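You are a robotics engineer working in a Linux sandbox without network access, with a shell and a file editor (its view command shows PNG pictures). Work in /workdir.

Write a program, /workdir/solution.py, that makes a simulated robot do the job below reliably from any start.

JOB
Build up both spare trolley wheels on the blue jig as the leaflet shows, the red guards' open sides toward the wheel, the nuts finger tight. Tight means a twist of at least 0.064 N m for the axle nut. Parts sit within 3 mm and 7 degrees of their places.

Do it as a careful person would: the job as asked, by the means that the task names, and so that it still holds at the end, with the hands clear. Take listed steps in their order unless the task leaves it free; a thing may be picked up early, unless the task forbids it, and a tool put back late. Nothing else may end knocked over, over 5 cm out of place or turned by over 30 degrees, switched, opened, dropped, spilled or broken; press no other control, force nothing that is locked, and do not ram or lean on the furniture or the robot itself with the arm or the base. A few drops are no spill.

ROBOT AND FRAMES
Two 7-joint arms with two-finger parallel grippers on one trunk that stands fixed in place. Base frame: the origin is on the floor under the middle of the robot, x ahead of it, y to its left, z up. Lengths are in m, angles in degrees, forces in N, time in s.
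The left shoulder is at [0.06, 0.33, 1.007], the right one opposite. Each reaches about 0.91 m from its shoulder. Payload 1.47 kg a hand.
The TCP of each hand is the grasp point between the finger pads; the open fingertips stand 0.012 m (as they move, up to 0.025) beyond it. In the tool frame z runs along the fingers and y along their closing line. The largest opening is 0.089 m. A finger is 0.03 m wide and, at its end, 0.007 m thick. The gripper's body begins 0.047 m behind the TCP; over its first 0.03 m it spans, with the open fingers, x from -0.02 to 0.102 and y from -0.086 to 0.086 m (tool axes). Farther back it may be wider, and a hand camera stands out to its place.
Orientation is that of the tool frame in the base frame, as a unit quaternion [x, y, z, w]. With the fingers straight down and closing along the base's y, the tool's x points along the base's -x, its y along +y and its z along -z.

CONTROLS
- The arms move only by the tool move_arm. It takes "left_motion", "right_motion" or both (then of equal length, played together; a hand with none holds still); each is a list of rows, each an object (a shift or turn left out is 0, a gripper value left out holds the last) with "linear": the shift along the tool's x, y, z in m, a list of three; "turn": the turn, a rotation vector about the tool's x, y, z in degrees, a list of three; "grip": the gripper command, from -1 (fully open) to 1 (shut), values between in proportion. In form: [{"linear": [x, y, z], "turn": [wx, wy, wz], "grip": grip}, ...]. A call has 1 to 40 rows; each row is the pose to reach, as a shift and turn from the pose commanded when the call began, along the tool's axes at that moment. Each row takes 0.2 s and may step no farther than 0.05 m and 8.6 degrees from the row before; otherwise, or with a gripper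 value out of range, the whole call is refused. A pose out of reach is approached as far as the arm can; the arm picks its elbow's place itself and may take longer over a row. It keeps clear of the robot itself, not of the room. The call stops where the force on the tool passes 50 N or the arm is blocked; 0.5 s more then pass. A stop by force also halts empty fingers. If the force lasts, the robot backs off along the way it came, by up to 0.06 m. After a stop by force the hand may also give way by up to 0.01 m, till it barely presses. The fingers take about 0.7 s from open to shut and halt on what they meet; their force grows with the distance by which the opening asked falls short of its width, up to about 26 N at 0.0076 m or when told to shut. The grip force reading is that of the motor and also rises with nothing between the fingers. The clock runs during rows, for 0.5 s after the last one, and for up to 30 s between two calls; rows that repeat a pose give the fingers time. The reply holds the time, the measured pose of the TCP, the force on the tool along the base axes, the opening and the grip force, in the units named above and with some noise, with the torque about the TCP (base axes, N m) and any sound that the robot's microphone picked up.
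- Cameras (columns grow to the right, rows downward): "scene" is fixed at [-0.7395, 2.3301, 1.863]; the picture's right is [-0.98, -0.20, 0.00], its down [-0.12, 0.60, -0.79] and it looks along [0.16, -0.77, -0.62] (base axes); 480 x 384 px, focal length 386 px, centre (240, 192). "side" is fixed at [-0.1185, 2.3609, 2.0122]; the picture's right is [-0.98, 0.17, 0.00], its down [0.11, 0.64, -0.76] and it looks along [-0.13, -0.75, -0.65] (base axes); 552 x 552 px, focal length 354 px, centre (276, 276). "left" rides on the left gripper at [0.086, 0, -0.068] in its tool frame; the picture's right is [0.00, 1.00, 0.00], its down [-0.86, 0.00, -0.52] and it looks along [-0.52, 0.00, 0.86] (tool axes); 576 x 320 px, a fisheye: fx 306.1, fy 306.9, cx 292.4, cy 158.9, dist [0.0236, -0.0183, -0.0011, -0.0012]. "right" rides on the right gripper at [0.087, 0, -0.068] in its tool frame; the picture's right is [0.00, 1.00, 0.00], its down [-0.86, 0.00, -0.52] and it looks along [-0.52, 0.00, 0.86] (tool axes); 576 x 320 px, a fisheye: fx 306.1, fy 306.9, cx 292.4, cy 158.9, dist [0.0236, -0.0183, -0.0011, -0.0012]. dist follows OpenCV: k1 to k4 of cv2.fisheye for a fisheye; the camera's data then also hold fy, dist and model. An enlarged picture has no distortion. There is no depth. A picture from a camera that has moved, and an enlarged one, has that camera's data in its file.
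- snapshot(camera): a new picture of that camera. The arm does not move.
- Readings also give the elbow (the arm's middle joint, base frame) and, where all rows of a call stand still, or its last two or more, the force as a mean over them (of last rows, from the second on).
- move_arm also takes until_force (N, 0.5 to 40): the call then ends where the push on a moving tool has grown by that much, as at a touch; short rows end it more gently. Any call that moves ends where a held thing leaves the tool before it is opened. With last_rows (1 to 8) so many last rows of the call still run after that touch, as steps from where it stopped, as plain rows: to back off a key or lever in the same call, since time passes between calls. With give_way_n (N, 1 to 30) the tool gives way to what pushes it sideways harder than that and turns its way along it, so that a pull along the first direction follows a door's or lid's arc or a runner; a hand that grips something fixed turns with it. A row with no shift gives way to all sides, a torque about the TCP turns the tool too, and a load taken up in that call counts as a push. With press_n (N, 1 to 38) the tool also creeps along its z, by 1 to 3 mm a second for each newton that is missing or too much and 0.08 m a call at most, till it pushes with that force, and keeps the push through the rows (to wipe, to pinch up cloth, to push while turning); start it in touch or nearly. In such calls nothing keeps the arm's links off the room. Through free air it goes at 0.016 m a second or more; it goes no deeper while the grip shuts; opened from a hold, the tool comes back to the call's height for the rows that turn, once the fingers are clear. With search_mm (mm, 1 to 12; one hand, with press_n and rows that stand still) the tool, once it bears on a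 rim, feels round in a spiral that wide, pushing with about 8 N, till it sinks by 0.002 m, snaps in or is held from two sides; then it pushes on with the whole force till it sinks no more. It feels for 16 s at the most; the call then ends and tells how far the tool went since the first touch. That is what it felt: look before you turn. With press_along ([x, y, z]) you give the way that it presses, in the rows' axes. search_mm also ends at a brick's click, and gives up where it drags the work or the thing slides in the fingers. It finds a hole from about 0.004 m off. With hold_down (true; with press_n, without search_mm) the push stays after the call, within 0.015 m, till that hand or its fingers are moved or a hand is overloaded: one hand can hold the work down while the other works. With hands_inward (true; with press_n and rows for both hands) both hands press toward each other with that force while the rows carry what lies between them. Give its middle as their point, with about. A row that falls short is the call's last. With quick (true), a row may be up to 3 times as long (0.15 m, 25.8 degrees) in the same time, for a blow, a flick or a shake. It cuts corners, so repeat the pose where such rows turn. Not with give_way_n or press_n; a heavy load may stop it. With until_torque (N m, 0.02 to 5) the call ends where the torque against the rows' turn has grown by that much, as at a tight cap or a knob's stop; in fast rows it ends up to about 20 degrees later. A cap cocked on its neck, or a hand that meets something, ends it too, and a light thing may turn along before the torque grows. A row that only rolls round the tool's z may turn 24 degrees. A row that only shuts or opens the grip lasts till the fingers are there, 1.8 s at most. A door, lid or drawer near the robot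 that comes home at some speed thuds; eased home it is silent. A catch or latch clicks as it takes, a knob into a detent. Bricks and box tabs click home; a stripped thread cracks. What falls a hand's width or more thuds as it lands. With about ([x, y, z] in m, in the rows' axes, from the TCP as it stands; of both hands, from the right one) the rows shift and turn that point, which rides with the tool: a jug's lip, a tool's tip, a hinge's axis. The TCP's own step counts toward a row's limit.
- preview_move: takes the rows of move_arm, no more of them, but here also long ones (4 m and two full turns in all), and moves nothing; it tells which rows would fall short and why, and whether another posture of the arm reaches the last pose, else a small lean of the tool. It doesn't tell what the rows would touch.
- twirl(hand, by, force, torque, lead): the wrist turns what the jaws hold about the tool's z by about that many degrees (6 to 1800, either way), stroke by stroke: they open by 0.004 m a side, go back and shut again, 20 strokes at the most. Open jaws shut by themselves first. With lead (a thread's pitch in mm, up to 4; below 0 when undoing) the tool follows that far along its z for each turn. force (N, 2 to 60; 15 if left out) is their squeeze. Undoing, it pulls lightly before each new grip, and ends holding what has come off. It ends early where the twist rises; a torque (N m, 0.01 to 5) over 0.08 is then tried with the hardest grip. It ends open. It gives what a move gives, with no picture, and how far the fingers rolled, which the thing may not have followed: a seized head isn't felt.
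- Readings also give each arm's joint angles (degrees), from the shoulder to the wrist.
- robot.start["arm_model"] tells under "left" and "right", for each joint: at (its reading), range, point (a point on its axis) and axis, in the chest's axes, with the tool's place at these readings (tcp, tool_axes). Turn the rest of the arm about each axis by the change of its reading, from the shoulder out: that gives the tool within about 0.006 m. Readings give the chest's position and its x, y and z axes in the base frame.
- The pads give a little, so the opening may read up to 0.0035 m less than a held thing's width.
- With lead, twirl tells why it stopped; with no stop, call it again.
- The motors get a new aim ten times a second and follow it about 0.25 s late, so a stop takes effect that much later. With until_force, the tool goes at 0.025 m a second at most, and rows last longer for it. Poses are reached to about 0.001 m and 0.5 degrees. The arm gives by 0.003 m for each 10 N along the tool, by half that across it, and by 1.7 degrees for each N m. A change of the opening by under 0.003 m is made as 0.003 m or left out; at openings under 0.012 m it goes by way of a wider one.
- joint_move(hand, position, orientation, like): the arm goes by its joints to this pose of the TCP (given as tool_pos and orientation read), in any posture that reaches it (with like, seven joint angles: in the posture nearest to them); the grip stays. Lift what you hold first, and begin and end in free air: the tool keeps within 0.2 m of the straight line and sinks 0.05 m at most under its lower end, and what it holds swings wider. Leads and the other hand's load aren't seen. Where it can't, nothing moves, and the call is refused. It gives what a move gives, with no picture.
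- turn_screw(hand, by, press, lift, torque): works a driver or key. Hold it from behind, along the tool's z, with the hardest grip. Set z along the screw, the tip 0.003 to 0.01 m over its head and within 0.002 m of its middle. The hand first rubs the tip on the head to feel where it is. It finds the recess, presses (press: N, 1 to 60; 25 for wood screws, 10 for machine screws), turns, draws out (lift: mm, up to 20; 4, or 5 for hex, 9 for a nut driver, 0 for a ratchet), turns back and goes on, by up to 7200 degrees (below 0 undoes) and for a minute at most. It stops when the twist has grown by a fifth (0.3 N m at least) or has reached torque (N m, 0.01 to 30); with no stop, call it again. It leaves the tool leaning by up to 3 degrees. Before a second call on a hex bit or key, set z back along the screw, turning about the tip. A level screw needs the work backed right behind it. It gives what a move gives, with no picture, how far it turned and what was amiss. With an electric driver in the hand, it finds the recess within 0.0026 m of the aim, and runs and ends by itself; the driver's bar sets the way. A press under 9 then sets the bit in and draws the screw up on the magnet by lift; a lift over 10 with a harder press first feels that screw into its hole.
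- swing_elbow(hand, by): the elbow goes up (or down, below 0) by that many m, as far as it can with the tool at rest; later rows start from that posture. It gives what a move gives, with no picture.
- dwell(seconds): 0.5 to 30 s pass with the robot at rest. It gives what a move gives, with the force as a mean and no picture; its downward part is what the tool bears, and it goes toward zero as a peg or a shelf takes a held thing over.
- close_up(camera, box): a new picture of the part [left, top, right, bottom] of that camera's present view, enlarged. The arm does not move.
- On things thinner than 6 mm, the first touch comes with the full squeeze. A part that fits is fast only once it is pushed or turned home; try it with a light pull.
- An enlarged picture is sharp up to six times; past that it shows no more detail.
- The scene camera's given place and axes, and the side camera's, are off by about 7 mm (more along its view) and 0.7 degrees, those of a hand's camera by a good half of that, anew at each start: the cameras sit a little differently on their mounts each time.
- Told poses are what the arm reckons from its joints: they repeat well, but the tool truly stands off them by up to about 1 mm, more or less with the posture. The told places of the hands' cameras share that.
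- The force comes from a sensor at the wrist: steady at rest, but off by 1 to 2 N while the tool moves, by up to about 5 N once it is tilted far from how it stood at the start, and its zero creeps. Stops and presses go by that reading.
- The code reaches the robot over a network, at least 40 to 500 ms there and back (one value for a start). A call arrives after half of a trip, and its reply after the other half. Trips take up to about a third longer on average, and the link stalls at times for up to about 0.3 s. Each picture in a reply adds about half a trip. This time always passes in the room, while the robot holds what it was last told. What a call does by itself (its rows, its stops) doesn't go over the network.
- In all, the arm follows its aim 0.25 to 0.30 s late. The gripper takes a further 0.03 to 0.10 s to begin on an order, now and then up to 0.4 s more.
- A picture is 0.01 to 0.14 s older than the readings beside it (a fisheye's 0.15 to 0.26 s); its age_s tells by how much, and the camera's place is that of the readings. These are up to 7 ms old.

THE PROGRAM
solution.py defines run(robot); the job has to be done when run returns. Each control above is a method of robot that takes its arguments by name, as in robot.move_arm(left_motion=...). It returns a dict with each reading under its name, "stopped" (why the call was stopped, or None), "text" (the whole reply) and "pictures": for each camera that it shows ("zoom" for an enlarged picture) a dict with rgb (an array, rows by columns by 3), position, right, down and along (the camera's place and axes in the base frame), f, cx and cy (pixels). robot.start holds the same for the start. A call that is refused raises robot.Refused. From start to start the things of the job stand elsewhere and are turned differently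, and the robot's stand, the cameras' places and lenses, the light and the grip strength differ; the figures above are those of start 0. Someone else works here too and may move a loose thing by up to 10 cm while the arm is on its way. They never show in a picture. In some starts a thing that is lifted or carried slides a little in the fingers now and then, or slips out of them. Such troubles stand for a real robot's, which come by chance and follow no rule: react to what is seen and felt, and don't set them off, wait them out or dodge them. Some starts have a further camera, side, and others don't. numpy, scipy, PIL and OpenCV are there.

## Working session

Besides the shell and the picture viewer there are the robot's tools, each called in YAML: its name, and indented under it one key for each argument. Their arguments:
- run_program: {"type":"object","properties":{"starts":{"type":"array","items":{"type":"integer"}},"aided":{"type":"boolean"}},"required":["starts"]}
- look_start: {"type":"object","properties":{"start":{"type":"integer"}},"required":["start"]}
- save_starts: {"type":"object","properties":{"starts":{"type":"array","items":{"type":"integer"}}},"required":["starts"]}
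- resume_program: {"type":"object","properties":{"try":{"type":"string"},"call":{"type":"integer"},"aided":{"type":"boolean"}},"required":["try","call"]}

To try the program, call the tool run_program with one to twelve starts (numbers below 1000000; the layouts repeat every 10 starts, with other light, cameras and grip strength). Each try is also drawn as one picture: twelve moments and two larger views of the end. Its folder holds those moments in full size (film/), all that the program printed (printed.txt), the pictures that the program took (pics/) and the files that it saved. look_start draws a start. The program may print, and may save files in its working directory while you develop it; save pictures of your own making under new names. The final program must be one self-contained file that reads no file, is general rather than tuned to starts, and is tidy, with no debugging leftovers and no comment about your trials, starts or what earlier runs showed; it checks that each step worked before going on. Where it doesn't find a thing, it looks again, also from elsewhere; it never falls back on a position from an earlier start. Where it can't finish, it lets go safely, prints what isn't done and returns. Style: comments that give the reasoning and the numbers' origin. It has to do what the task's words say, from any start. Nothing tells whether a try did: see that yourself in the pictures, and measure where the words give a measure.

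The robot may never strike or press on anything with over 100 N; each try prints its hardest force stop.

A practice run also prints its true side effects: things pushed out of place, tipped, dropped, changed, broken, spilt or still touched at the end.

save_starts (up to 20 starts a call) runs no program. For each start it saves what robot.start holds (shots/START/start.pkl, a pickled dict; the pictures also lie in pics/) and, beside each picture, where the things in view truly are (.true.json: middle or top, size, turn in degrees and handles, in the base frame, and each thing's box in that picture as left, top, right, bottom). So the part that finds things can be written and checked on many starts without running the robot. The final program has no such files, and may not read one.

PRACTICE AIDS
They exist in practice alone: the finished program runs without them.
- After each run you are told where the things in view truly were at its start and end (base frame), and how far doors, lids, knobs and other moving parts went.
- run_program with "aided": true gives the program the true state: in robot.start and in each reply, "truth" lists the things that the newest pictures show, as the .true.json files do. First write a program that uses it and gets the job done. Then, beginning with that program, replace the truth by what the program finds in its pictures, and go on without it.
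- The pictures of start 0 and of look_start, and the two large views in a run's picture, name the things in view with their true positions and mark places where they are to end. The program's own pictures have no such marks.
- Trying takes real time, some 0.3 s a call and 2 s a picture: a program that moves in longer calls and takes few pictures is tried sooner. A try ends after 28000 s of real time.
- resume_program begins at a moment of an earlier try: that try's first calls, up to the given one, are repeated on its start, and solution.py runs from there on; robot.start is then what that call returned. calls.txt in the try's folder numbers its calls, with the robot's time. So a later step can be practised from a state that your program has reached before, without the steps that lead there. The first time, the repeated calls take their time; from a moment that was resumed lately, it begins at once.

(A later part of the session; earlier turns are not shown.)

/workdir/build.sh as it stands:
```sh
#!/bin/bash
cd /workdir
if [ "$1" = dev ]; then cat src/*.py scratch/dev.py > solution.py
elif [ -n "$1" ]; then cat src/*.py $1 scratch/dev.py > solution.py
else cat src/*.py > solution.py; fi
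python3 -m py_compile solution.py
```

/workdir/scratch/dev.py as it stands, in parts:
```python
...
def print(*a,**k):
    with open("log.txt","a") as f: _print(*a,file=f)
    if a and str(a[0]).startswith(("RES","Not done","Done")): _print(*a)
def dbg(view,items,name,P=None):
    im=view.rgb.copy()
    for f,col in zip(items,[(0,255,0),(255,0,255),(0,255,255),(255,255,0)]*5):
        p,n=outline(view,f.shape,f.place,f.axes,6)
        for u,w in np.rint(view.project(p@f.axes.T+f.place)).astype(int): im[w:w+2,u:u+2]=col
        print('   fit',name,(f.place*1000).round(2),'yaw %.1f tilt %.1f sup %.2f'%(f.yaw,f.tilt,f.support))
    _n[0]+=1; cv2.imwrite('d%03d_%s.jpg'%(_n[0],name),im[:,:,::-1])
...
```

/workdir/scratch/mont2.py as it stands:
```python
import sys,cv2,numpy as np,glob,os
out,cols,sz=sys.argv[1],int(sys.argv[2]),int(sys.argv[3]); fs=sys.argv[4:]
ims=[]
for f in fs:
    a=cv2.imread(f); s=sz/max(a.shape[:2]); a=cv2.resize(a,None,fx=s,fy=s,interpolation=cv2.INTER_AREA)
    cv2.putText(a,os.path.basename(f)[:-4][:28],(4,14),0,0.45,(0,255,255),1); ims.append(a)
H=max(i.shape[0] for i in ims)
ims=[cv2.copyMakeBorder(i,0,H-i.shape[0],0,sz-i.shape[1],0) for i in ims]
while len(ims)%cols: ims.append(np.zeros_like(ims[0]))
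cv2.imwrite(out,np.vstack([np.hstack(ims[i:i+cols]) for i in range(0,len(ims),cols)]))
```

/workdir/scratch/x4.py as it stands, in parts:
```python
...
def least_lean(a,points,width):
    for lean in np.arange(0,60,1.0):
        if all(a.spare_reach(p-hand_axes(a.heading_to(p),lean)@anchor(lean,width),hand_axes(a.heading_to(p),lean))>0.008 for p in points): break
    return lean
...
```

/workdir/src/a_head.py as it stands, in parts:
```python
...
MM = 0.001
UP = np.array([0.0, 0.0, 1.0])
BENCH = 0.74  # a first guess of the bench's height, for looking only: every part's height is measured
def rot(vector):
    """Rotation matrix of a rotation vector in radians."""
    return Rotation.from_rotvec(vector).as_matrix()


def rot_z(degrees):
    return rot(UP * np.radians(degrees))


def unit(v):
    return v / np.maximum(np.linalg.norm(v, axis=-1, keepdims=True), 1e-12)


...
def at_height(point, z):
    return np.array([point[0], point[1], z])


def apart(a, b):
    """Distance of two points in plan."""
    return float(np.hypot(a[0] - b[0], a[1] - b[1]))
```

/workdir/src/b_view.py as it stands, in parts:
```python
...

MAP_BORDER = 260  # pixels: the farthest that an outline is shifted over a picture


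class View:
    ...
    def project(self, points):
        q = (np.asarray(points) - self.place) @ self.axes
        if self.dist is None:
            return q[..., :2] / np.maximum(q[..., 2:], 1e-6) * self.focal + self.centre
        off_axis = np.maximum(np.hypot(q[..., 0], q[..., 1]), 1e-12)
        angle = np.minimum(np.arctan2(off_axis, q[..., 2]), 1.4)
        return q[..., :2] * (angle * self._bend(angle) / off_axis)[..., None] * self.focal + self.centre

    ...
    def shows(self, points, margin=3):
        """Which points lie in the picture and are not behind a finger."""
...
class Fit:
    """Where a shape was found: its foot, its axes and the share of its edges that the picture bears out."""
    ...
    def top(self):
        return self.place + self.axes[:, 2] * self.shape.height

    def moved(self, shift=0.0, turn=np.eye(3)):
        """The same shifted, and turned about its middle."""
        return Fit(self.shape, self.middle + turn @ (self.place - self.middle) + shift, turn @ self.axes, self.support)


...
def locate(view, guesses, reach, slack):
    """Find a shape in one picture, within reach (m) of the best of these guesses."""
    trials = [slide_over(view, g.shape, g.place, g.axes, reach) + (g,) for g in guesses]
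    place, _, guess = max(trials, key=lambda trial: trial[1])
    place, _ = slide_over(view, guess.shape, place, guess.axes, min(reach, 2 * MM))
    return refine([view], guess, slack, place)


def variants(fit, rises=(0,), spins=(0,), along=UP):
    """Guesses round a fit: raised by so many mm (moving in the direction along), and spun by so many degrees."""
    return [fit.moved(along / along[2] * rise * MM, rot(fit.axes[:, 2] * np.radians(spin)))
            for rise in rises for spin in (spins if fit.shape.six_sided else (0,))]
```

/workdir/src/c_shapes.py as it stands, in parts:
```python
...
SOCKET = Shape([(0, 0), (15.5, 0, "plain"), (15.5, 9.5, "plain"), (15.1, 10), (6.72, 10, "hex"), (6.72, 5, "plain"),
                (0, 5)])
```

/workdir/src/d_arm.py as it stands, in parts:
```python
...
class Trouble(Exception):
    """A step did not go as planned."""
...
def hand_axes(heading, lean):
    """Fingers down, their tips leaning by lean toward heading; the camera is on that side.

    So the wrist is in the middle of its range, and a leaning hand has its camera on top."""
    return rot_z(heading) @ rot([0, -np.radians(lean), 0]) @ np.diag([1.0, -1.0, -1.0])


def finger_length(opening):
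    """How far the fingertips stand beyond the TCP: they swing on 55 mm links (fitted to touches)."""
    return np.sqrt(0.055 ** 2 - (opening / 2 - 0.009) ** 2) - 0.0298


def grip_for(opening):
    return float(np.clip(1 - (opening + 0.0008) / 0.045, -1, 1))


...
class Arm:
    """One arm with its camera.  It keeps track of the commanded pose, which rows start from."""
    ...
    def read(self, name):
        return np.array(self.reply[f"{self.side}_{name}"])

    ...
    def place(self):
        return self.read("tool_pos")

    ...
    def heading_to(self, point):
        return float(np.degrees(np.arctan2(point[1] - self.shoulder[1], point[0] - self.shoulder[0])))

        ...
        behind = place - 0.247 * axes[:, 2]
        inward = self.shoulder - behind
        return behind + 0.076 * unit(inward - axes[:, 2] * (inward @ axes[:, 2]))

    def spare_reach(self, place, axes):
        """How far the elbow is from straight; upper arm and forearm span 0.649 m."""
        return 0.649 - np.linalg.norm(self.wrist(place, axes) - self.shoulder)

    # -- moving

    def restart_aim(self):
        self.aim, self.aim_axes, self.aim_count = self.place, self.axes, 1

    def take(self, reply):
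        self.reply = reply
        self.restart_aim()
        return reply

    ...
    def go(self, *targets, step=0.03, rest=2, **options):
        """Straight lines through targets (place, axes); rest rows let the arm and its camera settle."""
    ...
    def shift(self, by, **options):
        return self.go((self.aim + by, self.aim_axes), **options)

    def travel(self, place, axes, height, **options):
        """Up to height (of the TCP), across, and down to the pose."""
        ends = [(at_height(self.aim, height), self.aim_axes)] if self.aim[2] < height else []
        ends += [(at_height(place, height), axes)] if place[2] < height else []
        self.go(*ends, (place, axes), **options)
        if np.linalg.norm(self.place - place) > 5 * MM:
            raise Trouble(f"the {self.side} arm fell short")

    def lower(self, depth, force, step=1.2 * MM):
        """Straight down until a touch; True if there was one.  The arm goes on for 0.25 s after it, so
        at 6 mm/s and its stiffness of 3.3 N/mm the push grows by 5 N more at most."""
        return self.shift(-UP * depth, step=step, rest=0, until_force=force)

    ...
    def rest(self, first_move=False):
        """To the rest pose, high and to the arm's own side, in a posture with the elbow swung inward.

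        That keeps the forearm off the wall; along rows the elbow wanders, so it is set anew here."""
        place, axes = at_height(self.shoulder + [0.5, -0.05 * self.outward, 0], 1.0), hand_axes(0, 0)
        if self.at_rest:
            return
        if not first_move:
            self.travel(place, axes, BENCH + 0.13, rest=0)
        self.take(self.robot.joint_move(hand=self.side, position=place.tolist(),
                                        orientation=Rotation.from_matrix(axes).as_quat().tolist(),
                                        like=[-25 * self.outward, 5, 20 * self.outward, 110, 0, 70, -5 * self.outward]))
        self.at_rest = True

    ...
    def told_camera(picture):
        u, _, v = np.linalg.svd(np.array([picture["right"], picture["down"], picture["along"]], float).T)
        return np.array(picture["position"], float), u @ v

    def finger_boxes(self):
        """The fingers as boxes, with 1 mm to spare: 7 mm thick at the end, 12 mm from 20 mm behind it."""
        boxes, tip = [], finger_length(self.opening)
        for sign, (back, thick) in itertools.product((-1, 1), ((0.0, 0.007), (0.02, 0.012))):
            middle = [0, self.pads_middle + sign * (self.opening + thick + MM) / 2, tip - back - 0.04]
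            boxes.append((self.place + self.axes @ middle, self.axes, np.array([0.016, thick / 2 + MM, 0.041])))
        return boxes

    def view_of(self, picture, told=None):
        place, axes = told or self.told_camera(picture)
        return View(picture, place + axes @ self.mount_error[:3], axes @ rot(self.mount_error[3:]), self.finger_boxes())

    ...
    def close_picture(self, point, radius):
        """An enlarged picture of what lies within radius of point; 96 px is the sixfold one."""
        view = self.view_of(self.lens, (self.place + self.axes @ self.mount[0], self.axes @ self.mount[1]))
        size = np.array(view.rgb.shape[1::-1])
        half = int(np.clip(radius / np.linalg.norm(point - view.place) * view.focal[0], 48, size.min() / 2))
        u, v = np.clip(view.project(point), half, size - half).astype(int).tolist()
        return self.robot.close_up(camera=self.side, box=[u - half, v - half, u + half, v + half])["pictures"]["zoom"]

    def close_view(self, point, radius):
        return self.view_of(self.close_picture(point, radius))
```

```bash
cd /workdir && cp src/e_plan.py scratch/old_plan.py && rm src/e_plan.py && python3 - <<'EOF'
import re
s=open('src/d_arm.py').read()
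s=s.replace('''def grip_for(opening):''','''def finger_corner(opening):
    """The fingertips' rear corner in the tool frame (they are 30 mm wide): a leaning hand's lowest point."""
    return np.array([-0.015, 0.0, finger_length(opening)])


def grip_for(opening):''')
s=s.replace('''        place, axes = at_height(self.shoulder + [0.5, -0.05 * self.outward, 0], 1.0), hand_axes(0, 0)
''','''        place, axes = at_height(self.shoulder + [0.5, 0, 0], 1.02), hand_axes(0, 0)
''')
s=s.replace('''    # -- moving
''','''    def least_lean(self, point):
        """The lean that the hand needs to have its TCP at point."""
        return next((lean for lean in range(3, 60)
                     if self.spare_reach(point, hand_axes(self.heading_to(point), lean)) > 0.008), 60)

    # -- moving
''')
s+='''
    def feel_height(self, point, opening):
        """Touch a level surface at point with the fingers' corners, until two touches agree."""
        axes = hand_axes(self.heading_to(point), self.least_lean(point + UP * 0.025 + 0.015 * unit(point - self.shoulder)))
        self.travel(point + UP * 0.018 - axes @ finger_corner(opening), axes, self.aim[2], grip=grip_for(opening))
        heights = []
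        for depth in (0.036, 0.03, 0.02, 0.01):
            if self.lower(depth, 4):
                heights.append((self.place + self.axes @ finger_corner(self.opening))[2])
                self.shift(UP * 3 * MM, rest=1)
                if len(heights) > 1 and abs(heights[-1] - heights[-2]) < 0.4 * MM:
                    return np.mean(heights[-2:])
            else:
                break
        raise Trouble("the jig could not be felt")

    def calibrate(self, socket):
        """Find how the camera really sits, and return the socket's true place.

        Shifted views of the socket give the camera's turn, turned views its offset from the tool's axis.
        No view can tell its offset along that axis, so a touch on the socket's top settles that."""
        heading, sights = self.heading_to(socket.place), []

        def misses(x, height):
            gaps = [(c + a @ (x[:3] + rot(x[3:6]) @ q) - x[6:], a @ unit(q)) for c, a, q in sights]
            # A fit is good to 0.15 mm across the line of sight, and a fifth as good along it.
            return np.concatenate([(gap - 0.8 * ray * (ray @ gap)) / (0.15 * MM) for gap, ray in gaps]
                                  + [x[:3] / 0.005, x[3:6] / 0.007, [(x[8] - height) / (0.1 * MM)]])

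        def solve(height):
            x = least_squares(misses, np.r_[self.mount_error, socket.top], x_scale=MM, args=(height,)).x
            self.mount_error = x[:6]
            print('calib', (x * 1000).round(2), (misses(x, height)[:-7] * 0.15).round(2))
            return socket.moved(x[6:] - socket.top)

        for turn, back, aside, above in ((0, 60, 0, 150), (0, 70, 0, 55), (0, 35, 35, 50), (0, 35, -35, 50),
                                         (50, 30, 0, 50), (100, 30, 0, 50), (150, 30, 0, 50)):
            self.travel(socket.top + rot_z(heading) @ [-back, aside, above] * MM,
                        hand_axes(heading + turn * self.outward, 0), 0, grip=-1)
            picture = self.close_picture(socket.top, 0.03)
            view = self.view_of(picture)
            guesses = variants(socket, (-8, -4, 0, 4, 8), along=unit(socket.top - view.place))
            fit = locate(view, guesses, 0.014, (0.02, 0.005, 0))
            dbg(view, [fit], 'cal')
            if fit.support > SURE:
                sights.append((*self.told_camera(picture), view.axes.T @ (fit.top - view.place)))
                socket = fit
                socket = solve(fit.top[2])
        if len(sights) < 6:
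            raise Trouble(f"the {self.side} camera could not be calibrated")
        self.go((self.aim, hand_axes(heading + 75 * self.outward, 0)), rest=0)
        return solve(self.feel_height(socket.top, 0.02))
'''
open('src/d_arm.py','w').write(s)
s=open('src/b_view.py').read()
s=s.replace('''MAP_BORDER = 260  # pixels: the farthest that an outline is shifted over a picture
''','''MAP_BORDER = 260  # pixels: the farthest that an outline is shifted over a picture
SURE = 0.45  # a part that is there shows 55 to 95 % of its edges; clutter bears out a third at most
''')
open('src/b_view.py','w').write(s)
EOF
cat > src/e_plan.py <<'EOF'

# ---------------------------------------------------------------- the bench from above

class Plan:
    """A wide picture redrawn as a map of the bench, 1 mm to the pixel; rows run along x, columns along y."""

    def __init__(self, view):
        self.corner = at_height(view.place - [0.2, 0.36, 0], BENCH)
        self.points = self.corner + np.moveaxis(np.mgrid[:480, :720, :1][..., 0], 0, -1) * MM
        seen = view.shows(self.points)
        uv = view.project(self.points).astype(np.float32)
        tone = np.log(cv2.GaussianBlur(cv2.remap(view.rgb, uv, None, cv2.INTER_LINEAR), (0, 0), 1.3) + 8.0)
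        # The top is the bluest large thing in view, whatever the colour cast.  In these logarithms grey
        # lies 0.45 below it and the boards' wood 1.3.
        blueness = tone[..., 2] - tone[..., 0]
        blueness -= np.percentile(blueness[seen & (self.points[..., 0] > 0.52)], 80)
        wood = seen & (blueness < -0.9) & (tone[..., 0] - tone[..., 1] < 0.6)
        labels, _ = ndimage.label(ndimage.binary_opening(seen & (blueness > -0.17), iterations=2))
        self.blue = labels == np.argmax([0, *np.bincount(labels.ravel())[1:]])
        self.top = self.blue | ndimage.binary_opening(wood, iterations=5)

    def right_edge(self):
        """The y at which the top ends on the right; fingers hide that edge in some rows."""
        return self.corner[1] + np.percentile(self.top.argmax(1)[self.top.any(1)], 25) * MM
EOF
cat > scratch/x9.py <<'EOF'
import pickle
def run(robot):
    L,R=Arm(robot,'left'),Arm(robot,'right')
    L.rest(True);R.rest(True); log=[]; T={}
    def post(a,x,lean,y):
        ax=hand_axes(0,lean); a.go((np.array([x,y,1.10])-ax@a.mount[0],ax),step=0.04,grip=-1)
    post(R,0.64,17,-0.06); socks=[]
    for y in (-0.18,-0.06,0.06):
        v=R.close_view(np.array([0.67,y,0.76]),0.078)
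        for dx,dy in itertools.product((-0.04,0,0.04),repeat=2):
            g=Fit(SOCKET,np.array([0.67+dx,y+dy,0.755]),np.eye(3))
            f=locate(v,variants(g,(-8,0,8),range(0,60,15),unit(g.place-v.place)),0.024,(0.03,0.008,0))
            if f.support>0.5 and all(apart(f.place,s.place)>0.02 for s in socks): socks.append(f); dbg(v,[f],'sock')
    socks.sort(key=lambda f:f.place[1])
    out=[]
    for a,s in ((R,socks[0]),(L,socks[1])):
        out.append((a.calibrate(s).top*1000).round(1)); a.rest()
    for a,posts in ((R,((-0.32,(-0.54,-0.42,-0.30)),(-0.06,(-0.18,-0.06,0.06)))),(L,((0.26,(0.18,0.30)),))):
        for n,(y,cols) in enumerate(posts):
            for x,lean,rows in ((0.77,31,(0.79,0.91)),(0.64,17,(0.55,0.67)))[::-1 if n else 1]:
                post(a,x,lean,y)
                r=robot.snapshot(camera=a.side)
                for t in r.get('truth') or []: T[tuple(t['centre'])]=t
                tiles=[np.array([p,q,0.755]) for p in rows for q in cols]
                log.append(dict(pic=r['pictures'][a.side],blind=a.finger_boxes(),X=a.mount_error,tiles=tiles,pics=[a.close_picture(t,0.078) for t in tiles]))
        a.rest()
    pickle.dump((log,list(T.values())),open('log.pkl','wb'))
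    print('RES',out)
EOF
./build.sh scratch/x9.py && echo ok
```

```text
ok
```

run_program:
  starts: [12,14,19,26,35]
  aided: true

```text
start 12: the program ran to its end; ended at 128 s after 98 calls; force stops 0; side effects: none; picture: runs/015_start12/film.png
truly, at the start (base frame, m): axle bolt middle [0.572, -0.383, 0.761], turned 110.0 degrees; thread guard middle [0.615, 0.279, 0.762], turned -29.0 degrees; thread guard middle [0.69, 0.237, 0.756], turned -29.0 degrees; ball bearing middle [0.648, -0.203, 0.761], turned -7.0 degrees; ball bearing middle [0.641, -0.259, 0.761], turned -7.0 degrees; brass spacer middle [0.705, -0.21, 0.763], turned -7.0 degrees; spare wheel middle [0.831, -0.054, 0.752], turned 171.0 degrees; axle bolt middle [0.699, -0.436, 0.761], turned 153.0 degrees; thread guard middle [0.573, 0.204, 0.762], turned -29.0 degrees; thread guard middle [0.649, 0.162, 0.756], turned -29.0 degrees; ball bearing middle [0.635, -0.314, 0.761], turned -7.0 degrees; ball bearing middle [0.628, -0.37, 0.761], turned -7.0 degrees; brass spacer middle [0.699, -0.266, 0.763], turned -7.0 degrees; spare wheel middle [0.915, 0.18, 0.752], turned -32.0 degrees; axle nut middle [0.692, -0.321, 0.761], turned -7.0 degrees; axle nut middle [0.686, -0.377, 0.761], turned -7.0 degrees
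truly, at the end (base frame, m): axle bolt middle [0.572, -0.383, 0.761], turned 110.0 degrees; thread guard middle [0.615, 0.279, 0.762], turned -29.0 degrees; thread guard middle [0.69, 0.237, 0.756], turned -29.0 degrees; ball bearing middle [0.648, -0.203, 0.761], turned -7.0 degrees; ball bearing middle [0.641, -0.259, 0.761], turned -7.0 degrees; brass spacer middle [0.705, -0.21, 0.763], turned -7.0 degrees; spare wheel middle [0.831, -0.054, 0.752], turned 171.0 degrees; axle bolt middle [0.699, -0.436, 0.761], turned 153.0 degrees; thread guard middle [0.573, 0.204, 0.762], turned -29.0 degrees; thread guard middle [0.649, 0.162, 0.756], turned -29.0 degrees; ball bearing middle [0.635, -0.314, 0.761], turned -7.0 degrees; ball bearing middle [0.628, -0.37, 0.761], turned -7.0 degrees; brass spacer middle [0.699, -0.266, 0.763], turned -7.0 degrees; spare wheel middle [0.915, 0.18, 0.752], turned -32.0 degrees; axle nut middle [0.692, -0.321, 0.761], turned -7.0 degrees; axle nut middle [0.686, -0.377, 0.761], turned -7.0 degrees
RES [array([ 684.1, -100.2,  763.6]), array([684.2,  31. , 764.5])]

start 14: the program ran to its end; ended at 150 s after 98 calls; force stops 0; side effects: none; picture: runs/015_start14/film.png
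truly, at the start (base frame, m): axle bolt middle [0.769, -0.276, 0.761], turned -74.0 degrees; thread guard middle [0.604, 0.176, 0.762], turned -14.0 degrees; thread guard middle [0.687, 0.155, 0.756], turned -14.0 degrees; ball bearing middle [0.54, -0.324, 0.761], turned 0.0 degrees; ball bearing middle [0.54, -0.38, 0.761], turned 0.0 degrees; brass spacer middle [0.598, -0.324, 0.763], turned 0.0 degrees; spare wheel middle [0.82, -0.086, 0.752], turned -150.0 degrees; axle bolt middle [0.82, -0.535, 0.761], turned -104.0 degrees; thread guard middle [0.583, 0.092, 0.762], turned -14.0 degrees; thread guard middle [0.666, 0.072, 0.756], turned -14.0 degrees; ball bearing middle [0.54, -0.436, 0.761], turned 0.0 degrees; ball bearing middle [0.54, -0.492, 0.761], turned 0.0 degrees; brass spacer middle [0.598, -0.38, 0.763], turned 0.0 degrees; spare wheel middle [0.868, 0.131, 0.752], turned 100.0 degrees; axle nut middle [0.598, -0.436, 0.761], turned 0.0 degrees; axle nut middle [0.598, -0.492, 0.761], turned 0.0 degrees
truly, at the end (base frame, m): axle bolt middle [0.769, -0.276, 0.761], turned -74.0 degrees; thread guard middle [0.604, 0.176, 0.762], turned -14.0 degrees; thread guard middle [0.687, 0.155, 0.756], turned -14.0 degrees; ball bearing middle [0.54, -0.324, 0.761], turned 0.0 degrees; ball bearing middle [0.54, -0.38, 0.761], turned 0.0 degrees; brass spacer middle [0.598, -0.324, 0.763], turned 0.0 degrees; spare wheel middle [0.82, -0.086, 0.752], turned -150.0 degrees; axle bolt middle [0.82, -0.535, 0.761], turned -104.0 degrees; thread guard middle [0.583, 0.092, 0.762], turned -14.0 degrees; thread guard middle [0.666, 0.072, 0.756], turned -14.0 degrees; ball bearing middle [0.54, -0.436, 0.761], turned 0.0 degrees; ball bearing middle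 [0.54, -0.492, 0.761], turned 0.0 degrees; brass spacer middle [0.598, -0.38, 0.763], turned 0.0 degrees; spare wheel middle [0.868, 0.131, 0.752], turned 100.0 degrees; axle nut middle [0.598, -0.436, 0.761], turned 0.0 degrees; axle nut middle [0.598, -0.492, 0.761], turned 0.0 degrees
RES [array([ 684.4, -200.1,  764.4]), array([683.8, -69.7, 764.8])]

start 19: the program ran to its end; ended at 142 s after 98 calls; force stops 0; side effects: none; picture: runs/015_start19/film.png
truly, at the start (base frame, m): axle bolt middle [0.593, -0.227, 0.761], turned -105.0 degrees; thread guard middle [0.585, 0.176, 0.762], turned 16.0 degrees; thread guard middle [0.668, 0.2, 0.756], turned 16.0 degrees; ball bearing middle [0.612, -0.353, 0.761], turned 0.0 degrees; ball bearing middle [0.613, -0.409, 0.761], turned 0.0 degrees; brass spacer middle [0.67, -0.353, 0.763], turned 0.0 degrees; spare wheel middle [0.849, -0.001, 0.752], turned -95.0 degrees; axle bolt middle [0.703, -0.515, 0.771], turned 45.0 degrees; thread guard middle [0.609, 0.094, 0.762], turned 16.0 degrees; thread guard middle [0.692, 0.118, 0.756], turned 16.0 degrees; ball bearing middle [0.613, -0.465, 0.761], turned 0.0 degrees; ball bearing middle [0.614, -0.521, 0.761], turned 0.0 degrees; brass spacer middle [0.671, -0.409, 0.763], turned 0.0 degrees; spare wheel middle [0.896, 0.143, 0.752], turned 34.0 degrees; axle nut middle [0.671, -0.465, 0.761], turned 0.0 degrees; axle nut middle [0.672, -0.521, 0.761], turned 0.0 degrees
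truly, at the end (base frame, m): axle bolt middle [0.593, -0.227, 0.761], turned -105.0 degrees; thread guard middle [0.585, 0.176, 0.762], turned 16.0 degrees; thread guard middle [0.668, 0.2, 0.756], turned 16.0 degrees; ball bearing middle [0.612, -0.353, 0.761], turned 0.0 degrees; ball bearing middle [0.613, -0.409, 0.761], turned 0.0 degrees; brass spacer middle [0.67, -0.353, 0.763], turned 0.0 degrees; spare wheel middle [0.849, -0.001, 0.752], turned -95.0 degrees; axle bolt middle [0.703, -0.515, 0.771], turned 45.0 degrees; thread guard middle [0.609, 0.094, 0.762], turned 16.0 degrees; thread guard middle [0.692, 0.118, 0.756], turned 16.0 degrees; ball bearing middle [0.613, -0.465, 0.761], turned 0.0 degrees; ball bearing middle [0.614, -0.521, 0.761], turned 0.0 degrees; brass spacer middle [0.671, -0.409, 0.763], turned 0.0 degrees; spare wheel middle [0.896, 0.143, 0.752], turned 34.0 degrees; axle nut middle [0.671, -0.465, 0.761], turned 0.0 degrees; axle nut middle [0.672, -0.521, 0.761], turned 0.0 degrees
RES [array([ 683.7, -200.3,  764.2]), array([683.5, -69.4, 764. ])]

start 26: the program crashed; ended at 80 s after 42 calls; force stops 0; side effects: none; picture: runs/015_start26/film.png
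truly, at the start (base frame, m): axle bolt middle [0.531, -0.38, 0.761], turned 62.0 degrees; thread guard middle [0.596, 0.281, 0.762], turned 14.0 degrees; thread guard middle [0.679, 0.302, 0.756], turned 14.0 degrees; ball bearing middle [0.584, -0.215, 0.761], turned 5.0 degrees; ball bearing middle [0.589, -0.27, 0.761], turned 5.0 degrees; brass spacer middle [0.642, -0.209, 0.763], turned 5.0 degrees; spare wheel middle [0.821, 0.035, 0.752], turned 59.0 degrees; axle bolt middle [0.867, -0.301, 0.761], turned 145.0 degrees; thread guard middle [0.617, 0.198, 0.762], turned 14.0 degrees; thread guard middle [0.7, 0.219, 0.756], turned 14.0 degrees; ball bearing middle [0.594, -0.326, 0.761], turned 5.0 degrees; ball bearing middle [0.599, -0.382, 0.761], turned 5.0 degrees; brass spacer middle [0.647, -0.265, 0.763], turned 5.0 degrees; spare wheel middle [0.889, 0.195, 0.752], turned 18.0 degrees; axle nut middle [0.652, -0.321, 0.761], turned 5.0 degrees; axle nut middle [0.657, -0.377, 0.761], turned 5.0 degrees
truly, at the end (base frame, m): axle bolt middle [0.531, -0.38, 0.761], turned 62.0 degrees; thread guard middle [0.596, 0.281, 0.762], turned 14.0 degrees; thread guard middle [0.679, 0.302, 0.756], turned 14.0 degrees; ball bearing middle [0.584, -0.215, 0.761], turned 5.0 degrees; ball bearing middle [0.589, -0.27, 0.761], turned 5.0 degrees; brass spacer middle [0.642, -0.209, 0.763], turned 5.0 degrees; spare wheel middle [0.821, 0.035, 0.752], turned 59.0 degrees; axle bolt middle [0.867, -0.301, 0.761], turned 145.0 degrees; thread guard middle [0.617, 0.198, 0.762], turned 14.0 degrees; thread guard middle [0.7, 0.219, 0.756], turned 14.0 degrees; ball bearing middle [0.594, -0.326, 0.761], turned 5.0 degrees; ball bearing middle [0.599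, -0.382, 0.761], turned 5.0 degrees; brass spacer middle [0.647, -0.265, 0.763], turned 5.0 degrees; spare wheel middle [0.889, 0.195, 0.752], turned 18.0 degrees; axle nut middle [0.652, -0.321, 0.761], turned 5.0 degrees; axle nut middle [0.657, -0.377, 0.761], turned 5.0 degrees
Traceback (most recent call last):
  File "solution.py", line 691, in run
    _run(_Spy(robot))
    ~~~~^^^^^^^^^^^^^
  File "solution.py", line 642, in run
    out.append((a.calibrate(s).top*1000).round(1)); a.rest()
                ~~~~~~~~~~~^^^
  File "solution.py", line 599, in calibrate
    raise Trouble(f"the {self.side} camera could not be calibrated")
<run_path>.Trouble: the left camera could not be calibrated

start 35: the program ran to its end; ended at 110 s after 98 calls; force stops 0; side effects: none; picture: runs/015_start35/film.png
truly, at the start (base frame, m): axle bolt middle [0.558, -0.333, 0.761], turned -95.0 degrees; thread guard middle [0.582, 0.177, 0.762], turned -7.0 degrees; thread guard middle [0.667, 0.167, 0.756], turned -7.0 degrees; ball bearing middle [0.633, -0.321, 0.761], turned 4.0 degrees; ball bearing middle [0.636, -0.376, 0.761], turned 4.0 degrees; brass spacer middle [0.69, -0.317, 0.763], turned 4.0 degrees; spare wheel middle [0.545, -0.077, 0.752], turned -83.0 degrees; axle bolt middle [0.552, -0.462, 0.761], turned -105.0 degrees; thread guard middle [0.571, 0.092, 0.762], turned -7.0 degrees; thread guard middle [0.657, 0.081, 0.756], turned -7.0 degrees; ball bearing middle [0.64, -0.432, 0.761], turned 4.0 degrees; ball bearing middle [0.643, -0.488, 0.761], turned 4.0 degrees; brass spacer middle [0.694, -0.373, 0.763], turned 4.0 degrees; spare wheel middle [0.815, -0.032, 0.752], turned 98.0 degrees; axle nut middle [0.697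, -0.429, 0.761], turned 4.0 degrees; axle nut middle [0.701, -0.485, 0.761], turned 4.0 degrees
truly, at the end (base frame, m): axle bolt middle [0.558, -0.333, 0.761], turned -95.0 degrees; thread guard middle [0.582, 0.177, 0.762], turned -7.0 degrees; thread guard middle [0.667, 0.167, 0.756], turned -7.0 degrees; ball bearing middle [0.633, -0.321, 0.761], turned 4.0 degrees; ball bearing middle [0.636, -0.376, 0.761], turned 4.0 degrees; brass spacer middle [0.69, -0.317, 0.763], turned 4.0 degrees; spare wheel middle [0.545, -0.077, 0.752], turned -83.0 degrees; axle bolt middle [0.552, -0.462, 0.761], turned -105.0 degrees; thread guard middle [0.571, 0.092, 0.762], turned -7.0 degrees; thread guard middle [0.657, 0.081, 0.756], turned -7.0 degrees; ball bearing middle [0.64, -0.432, 0.761], turned 4.0 degrees; ball bearing middle [0.643, -0.488, 0.761], turned 4.0 degrees; brass spacer middle [0.694, -0.373, 0.763], turned 4.0 degrees; spare wheel middle [0.815, -0.032, 0.752], turned 98.0 degrees; axle nut middle [0.697, -0.429, 0.761], turned 4.0 degrees; axle nut middle [0.701, -0.485, 0.761], turned 4.0 degrees
RES [array([ 684.4, -200.1,  765.1]), array([683.1, -69.7, 764. ])]
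```

```bash
cd /workdir && for s in 26 12; do grep -E "calib|fit|until" runs/015_start$s/log.txt | cut -c1-190; echo; done; python3 scratch/mont2.py scratch/a.png 6 300 runs/015_start26/d0*.jpg
```

```text
   fit sock [680.37 -97.62 768.91] yaw 29.9 tilt 0.0 sup 0.79
   fit sock [680.32  28.86 767.83] yaw 30.1 tilt 0.0 sup 0.75
   fit cal [682.91 -99.44 765.02] yaw 30.1 tilt 0.0 sup 0.65
calib [  0.     0.     0.     0.     0.     0.   682.91 -99.44 775.02] [-0.  0. -0.]
   fit cal [682.44 -99.65 762.52] yaw 30.1 tilt 0.0 sup 0.63
calib [   0.39   -0.56    1.16   -2.03    0.25    0.19  682.39 -100.12  772.52] [ 0.03  0.02  0.25 -0.04 -0.02 -0.25]
   fit cal [683.1  -98.97 761.75] yaw 30.1 tilt 0.0 sup 0.51
calib [   1.07    0.16    0.3     0.54   -3.5     1.94  682.64 -100.08  771.75] [ 0.04 -0.04  0.62 -0.2  -0.38  0.15  0.28  0.52 -0.01]
   fit cal [ 683.74 -101.09  762.57] yaw 31.2 tilt 0.0 sup 0.69
calib [   1.25    1.13   -0.87   -0.24   -1.73    3.92  682.48 -100.99  772.57] [ 0.02  0.02  0.76 -0.25 -0.06  0.29  0.09  0.64  0.19  0.46 -0.46  0.13]
   fit cal [682.86 -99.86 763.38] yaw 27.3 tilt 0.0 sup 0.68
calib [   1.22    0.09   -2.33    0.11   -1.64    3.91  684.08 -100.37  773.38] [ 0.03  0.01  0.74 -0.27 -0.07  0.27  0.08  0.66  0.16  0.46 -0.48  0.1   0.04 -0.05  0.15]
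   fit cal [ 684.17 -100.83  763.7 ] yaw 30.6 tilt 0.0 sup 0.58
calib [   1.33    0.31   -2.5     0.13   -1.56    3.84  684.04 -100.51  773.69] [ 0.03  0.01  0.73 -0.27 -0.07  0.26  0.09  0.67  0.14  0.48 -0.49  0.08 -0.02 -0.    0.17  0.02 -0.07  0.04]
   fit cal [ 681.81 -102.81  766.98] yaw 30.0 tilt 0.0 sup 0.54
calib [   1.41    2.38   -4.66    2.11   -1.38    3.55  683.81 -100.67  776.98] [ 0.12  0.01  0.64 -0.36 -0.11  0.19  0.06  0.74  0.01  0.5  -0.61 -0.05 -0.06  0.09  0.08  0.    0.1  -0.03 -
#23 t48 move_arm right {'until_force': 4} [0.6968, -0.096, 0.7884] F [-0.3, -0.1, 0.7] op 0.0208 g 0.2 J [22 51 -3 72  3 54 -1] E-0.234 stopped in row 31 (right hand): the force on the tool 
#25 t51 move_arm right {'until_force': 4} [0.697, -0.096, 0.7886] F [0.3, 0.3, 0.8] op 0.0208 g 0.2 J [22 51 -3 72  3 54 -1] E-0.234 stopped in row 7 (right hand): the force on the tool chan
calib [   1.27   -5.12    7.61    1.81   -0.54    3.96  683.84 -100.68  762.59] [ 0.12  0.02  0.64 -0.35 -0.11  0.19  0.06  0.74  0.02  0.5  -0.6  -0.06 -0.08  0.1   0.09 -0.01  0.1  -0.03 -
   fit cal [691.94  30.77 764.42] yaw 29.2 tilt 0.0 sup 0.69
calib [  0.     0.     0.     0.     0.     0.   691.94  30.77 774.42] [ 0. -0. -0.]
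   fit cal [692.02  31.15 762.21] yaw 29.3 tilt 0.0 sup 0.76
calib [  0.16  -0.77   0.78   1.26  -2.72  -1.59 692.61  31.1  772.21] [-0.   -0.02  0.23 -0.01  0.02 -0.22]
   fit cal [693.64  32.18 761.31] yaw 29.4 tilt 0.0 sup 0.74
calib [  1.    -0.22  -0.11   2.59  -0.41 -10.38 692.61  30.76 771.3 ] [-0.06 -0.07  0.62 -0.34 -0.21  0.19  0.53  0.26 -0.01]
   fit cal [693.04  29.7  762.29] yaw 30.5 tilt 0.0 sup 0.73
calib [  1.18   0.63  -1.12   3.2    2.32 -11.55 692.24  30.23 772.29] [-0.05 -0.04  0.68 -0.31 -0.01  0.26  0.49  0.33  0.08  0.1  -0.41  0.13]
   fit cal [692.35  37.83 766.01] yaw 29.6 tilt 0.0 sup 0.59
calib [  3.11   9.06   0.13   4.44   1.64 -11.79 684.64  31.91 776.  ] [-0.02 -0.03  0.59 -0.41  0.01  0.18  0.54  0.42 -0.06  0.05 -0.5   0.    0.23  0.19  0.68]
   fit cal [683.94  31.   765.96] yaw 32.3 tilt 0.0 sup 0.44
   fit cal [684.18  30.62 765.99] yaw 30.0 tilt 0.0 sup 0.44

   fit sock [ 690.88 -101.33  770.08] yaw 31.5 tilt 0.0 sup 0.78
   fit sock [691.61  24.41 767.08] yaw 31.8 tilt 0.0 sup 0.75
   fit cal [694.92 -98.9  765.16] yaw 26.3 tilt 0.0 sup 0.56
calib [  0.     0.     0.     0.     0.     0.   694.92 -98.9  775.16] [0. 0. 0.]
   fit cal [693.32 -98.46 757.94] yaw 30.1 tilt 0.0 sup 0.65
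calib [ -0.04  -2.     3.1   -4.73  -8.02  -4.34 692.94 -97.35 767.94] [ 0.1  -0.01  0.73 -0.12  0.01 -0.71]
   fit cal [692.9  -96.67 754.26] yaw 29.2 tilt 0.0 sup 0.52
calib [ -0.05  -2.19   3.48  -3.33 -11.15  -4.41 692.71 -96.64 764.26] [ 0.12 -0.1   1.38 -0.24 -0.38 -0.03  0.2   0.49 -0.36]
   fit cal [693.58 -97.06 753.94] yaw 30.7 tilt 0.0 sup 0.77
calib [  0.05  -1.86   3.15  -2.48  -6.64  -7.06 693.   -97.41 763.94] [ 0.11 -0.04  1.53 -0.43 -0.12  0.13  0.1   0.47 -0.13  0.42 -0.24 -0.11]
   fit cal [ 692.19 -104.81  753.9 ] yaw 27.0 tilt 0.0 sup 0.68
calib [  -0.13    5.66    7.72   -2.65   -6.68   -7.    684.63 -100.26  763.9 ] [ 0.1  -0.04  1.54 -0.43 -0.12  0.13  0.1   0.47 -0.12  0.42 -0.23 -0.1  -0.   -0.01 -0.  ]
   fit cal [ 683.96 -100.75  753.74] yaw 30.9 tilt 0.0 sup 0.61
calib [  -0.19    5.95    8.     -2.8    -7.25   -7.78  684.17 -100.18  763.75] [ 0.07 -0.02  1.55 -0.42 -0.17  0.15  0.14  0.39 -0.1   0.4  -0.3  -0.08  0.16  0.26  0.05 -0.14 -0.11 -0.08]
   fit cal [ 683.74 -100.65  754.49] yaw 33.1 tilt 0.0 sup 0.52
calib [  -0.19    6.39    7.49   -2.36   -7.14   -7.82  684.14 -100.21  764.49] [ 0.09 -0.02  1.53 -0.44 -0.18  0.13  0.13  0.41 -0.13  0.4  -0.32 -0.1   0.15  0.28  0.03 -0.16 -0.08 -0.1  -
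#23 t42 move_arm right {'until_force': 4} [0.6968, -0.0955, 0.7895] F [-0.3, -0.1, 0.9] op 0.0204 g 0.1 J [23 51 -4 72  4 54 -2] E-0.231 stopped in row 20 (right hand): the force on the tool
#25 t46 move_arm right {'until_force': 4} [0.6974, -0.0954, 0.7895] F [-0.2, 0.2, 0.4] op 0.0204 g 0.1 J [23 51 -4 72  4 54 -2] E-0.231 stopped in row 6 (right hand): the force on the tool c
calib [  -0.19    5.91    8.29   -2.36   -7.14   -7.82  684.14 -100.21  763.56] [ 0.09 -0.02  1.53 -0.44 -0.18  0.13  0.13  0.41 -0.13  0.4  -0.32 -0.1   0.15  0.28  0.03 -0.16 -0.08 -0.1  -
   fit cal [690.55  33.36 760.04] yaw 30.2 tilt 0.0 sup 0.74
calib [  0.     0.     0.     0.     0.     0.   690.55  33.36 770.04] [-0. -0.  0.]
   fit cal [690.74  32.97 760.11] yaw 30.2 tilt 0.0 sup 0.56
calib [ -0.07   0.    -0.12   2.99   2.     1.15 691.02  32.6  770.11] [-0.01  0.02 -0.01  0.01 -0.02  0.01]
   fit cal [692.96  33.04 760.43] yaw 29.9 tilt 0.0 sup 0.52
calib [ -0.43   1.52  -1.57   5.98  -1.08   2.9  691.43  33.48 770.43] [-0.05 -0.04  0.32 -0.44 -0.18  0.38  0.72  0.21  0.15]
   fit cal [690.85  32.15 759.95] yaw 30.0 tilt 0.0 sup 0.70
calib [ -0.85   1.61  -2.22   3.76   0.09   7.92 690.98  33.3  769.94] [ 0.    0.07  0.55 -0.1   0.08  0.59  0.63  0.52  0.48 -0.13 -0.75 -0.08]
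   fit cal [687.35  37.06 760.4 ] yaw 29.3 tilt 0.0 sup 0.47
calib [  3.7    5.47  -0.36   4.03   0.33   7.87 685.18  31.02 770.4 ] [ 0.    0.07  0.54 -0.1   0.09  0.58  0.64  0.53  0.47 -0.14 -0.76 -0.09  0.02  0.03  0.08]
   fit cal [684.37  34.15 763.93] yaw 31.5 tilt 0.0 sup 0.53
calib [  4.01   7.93  -2.59   5.6   -0.39   9.02 684.53  31.   773.93] [ 0.04  0.09  0.46 -0.22  0.16  0.52  0.62  0.71  0.36 -0.14 -0.79 -0.2   0.22 -0.33 -0.   -0.19  0.48  0.6 ]
   fit cal [682.19  33.13 766.86] yaw 29.9 tilt 0.0 sup 0.52
calib [  4.06   9.84  -4.54   6.9   -0.4    9.87 684.2   31.01 776.86] [ 0.06  0.1   0.39 -0.3   0.25  0.47  0.62  0.87  0.28 -0.15 -0.78 -0.28  0.28 -0.49 -0.07  0.06  0.27  0.61 -0.53  0.3
#45 t85 move_arm left {'until_force': 4} [0.6964, 0.0248, 0.7903] F [-0.3, 0.4, 0.7] op 0.0208 g 0.0 J [ 18  59  14  58 -14  61   6] E0.232 stopped in row 30 (left hand): the force on the to
#47 t88 move_arm left {'until_force': 4} [0.6967, 0.025, 0.7905] F [-0.4, 0.4, 0.7] op 0.0208 g 0.0 J [ 18  59  14  58 -14  61   6] E0.232 stopped in row 6 (left hand): the force on the tool
calib [  4.11   3.37   6.04   6.47  -0.66   9.52 684.18  31.02 764.46] [ 0.07  0.09  0.39 -0.31  0.25  0.48  0.61  0.86  0.28 -0.17 -0.78 -0.27  0.28 -0.46 -0.07  0.07  0.29  0.6  -0.53  0.3
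```

View /workdir/scratch/a.png

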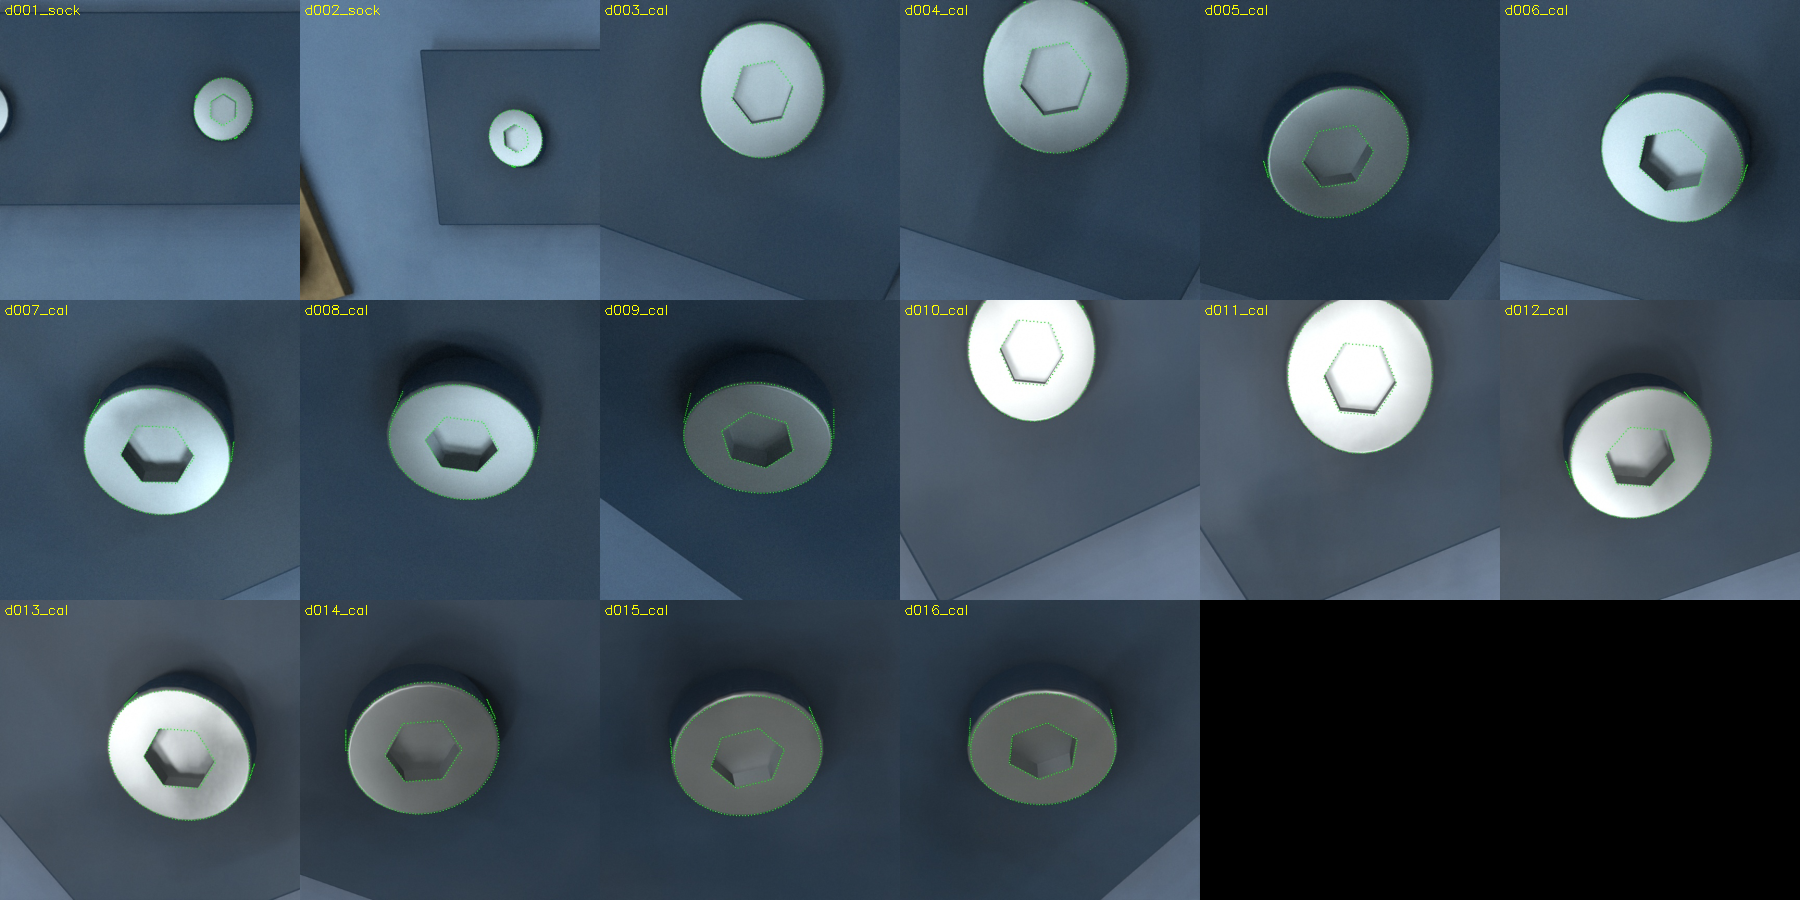

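```bash
cd /workdir && ls runs/015_start26/pics | head -60 | tr '\n' ' '; cat runs/015_start26/pics/$(ls runs/015_start26/pics | grep json | sed -n 12p); python3 - <<'EOF'
import cv2,glob,numpy as np
fs=sorted(glob.glob('runs/015_start26/pics/*zoom*.png'))
print(len(fs))
ims=[cv2.imread(fs[i]) for i in (6,8,9,12,15,16)]
print(ims[0].shape)
ims=[cv2.resize(i[110:470,110:470],None,fx=1.6,fy=1.6,interpolation=cv2.INTER_CUBIC) for i in ims]
cv2.imwrite('scratch/a.png',np.vstack([np.hstack(ims[:3]),np.hstack(ims[3:])]))
EOF
```

```text
000_left.json 000_left.png 000_right.json 000_right.png 000_scene.json 000_scene.png 000_side.json 000_side.png 005_zoom.json 005_zoom.png 006_zoom.json 006_zoom.png 007_zoom.json 007_zoom.png 010_zoom.json 010_zoom.png 012_zoom.json 012_zoom.png 015_zoom.json 015_zoom.png 017_zoom.json 017_zoom.png 020_zoom.json 020_zoom.png 022_zoom.json 022_zoom.png 025_zoom.json 025_zoom.png 039_zoom.json 039_zoom.png 041_zoom.json 041_zoom.png 044_zoom.json 044_zoom.png 046_zoom.json 046_zoom.png 049_zoom.json 049_zoom.png 051_zoom.json 051_zoom.png 054_zoom.json 054_zoom.png {"position": [0.73, -0.1535, 0.8908], "right": [-0.4926, -0.8702, 0.0014], "down": [-0.7437, 0.4219, 0.5186], "along": [-0.4519, 0.2545, -0.8549], "f": 1248.1, "cx": 527.3, "cy": 336.6, "age_s": 0.216}17
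(576, 576, 3)
```

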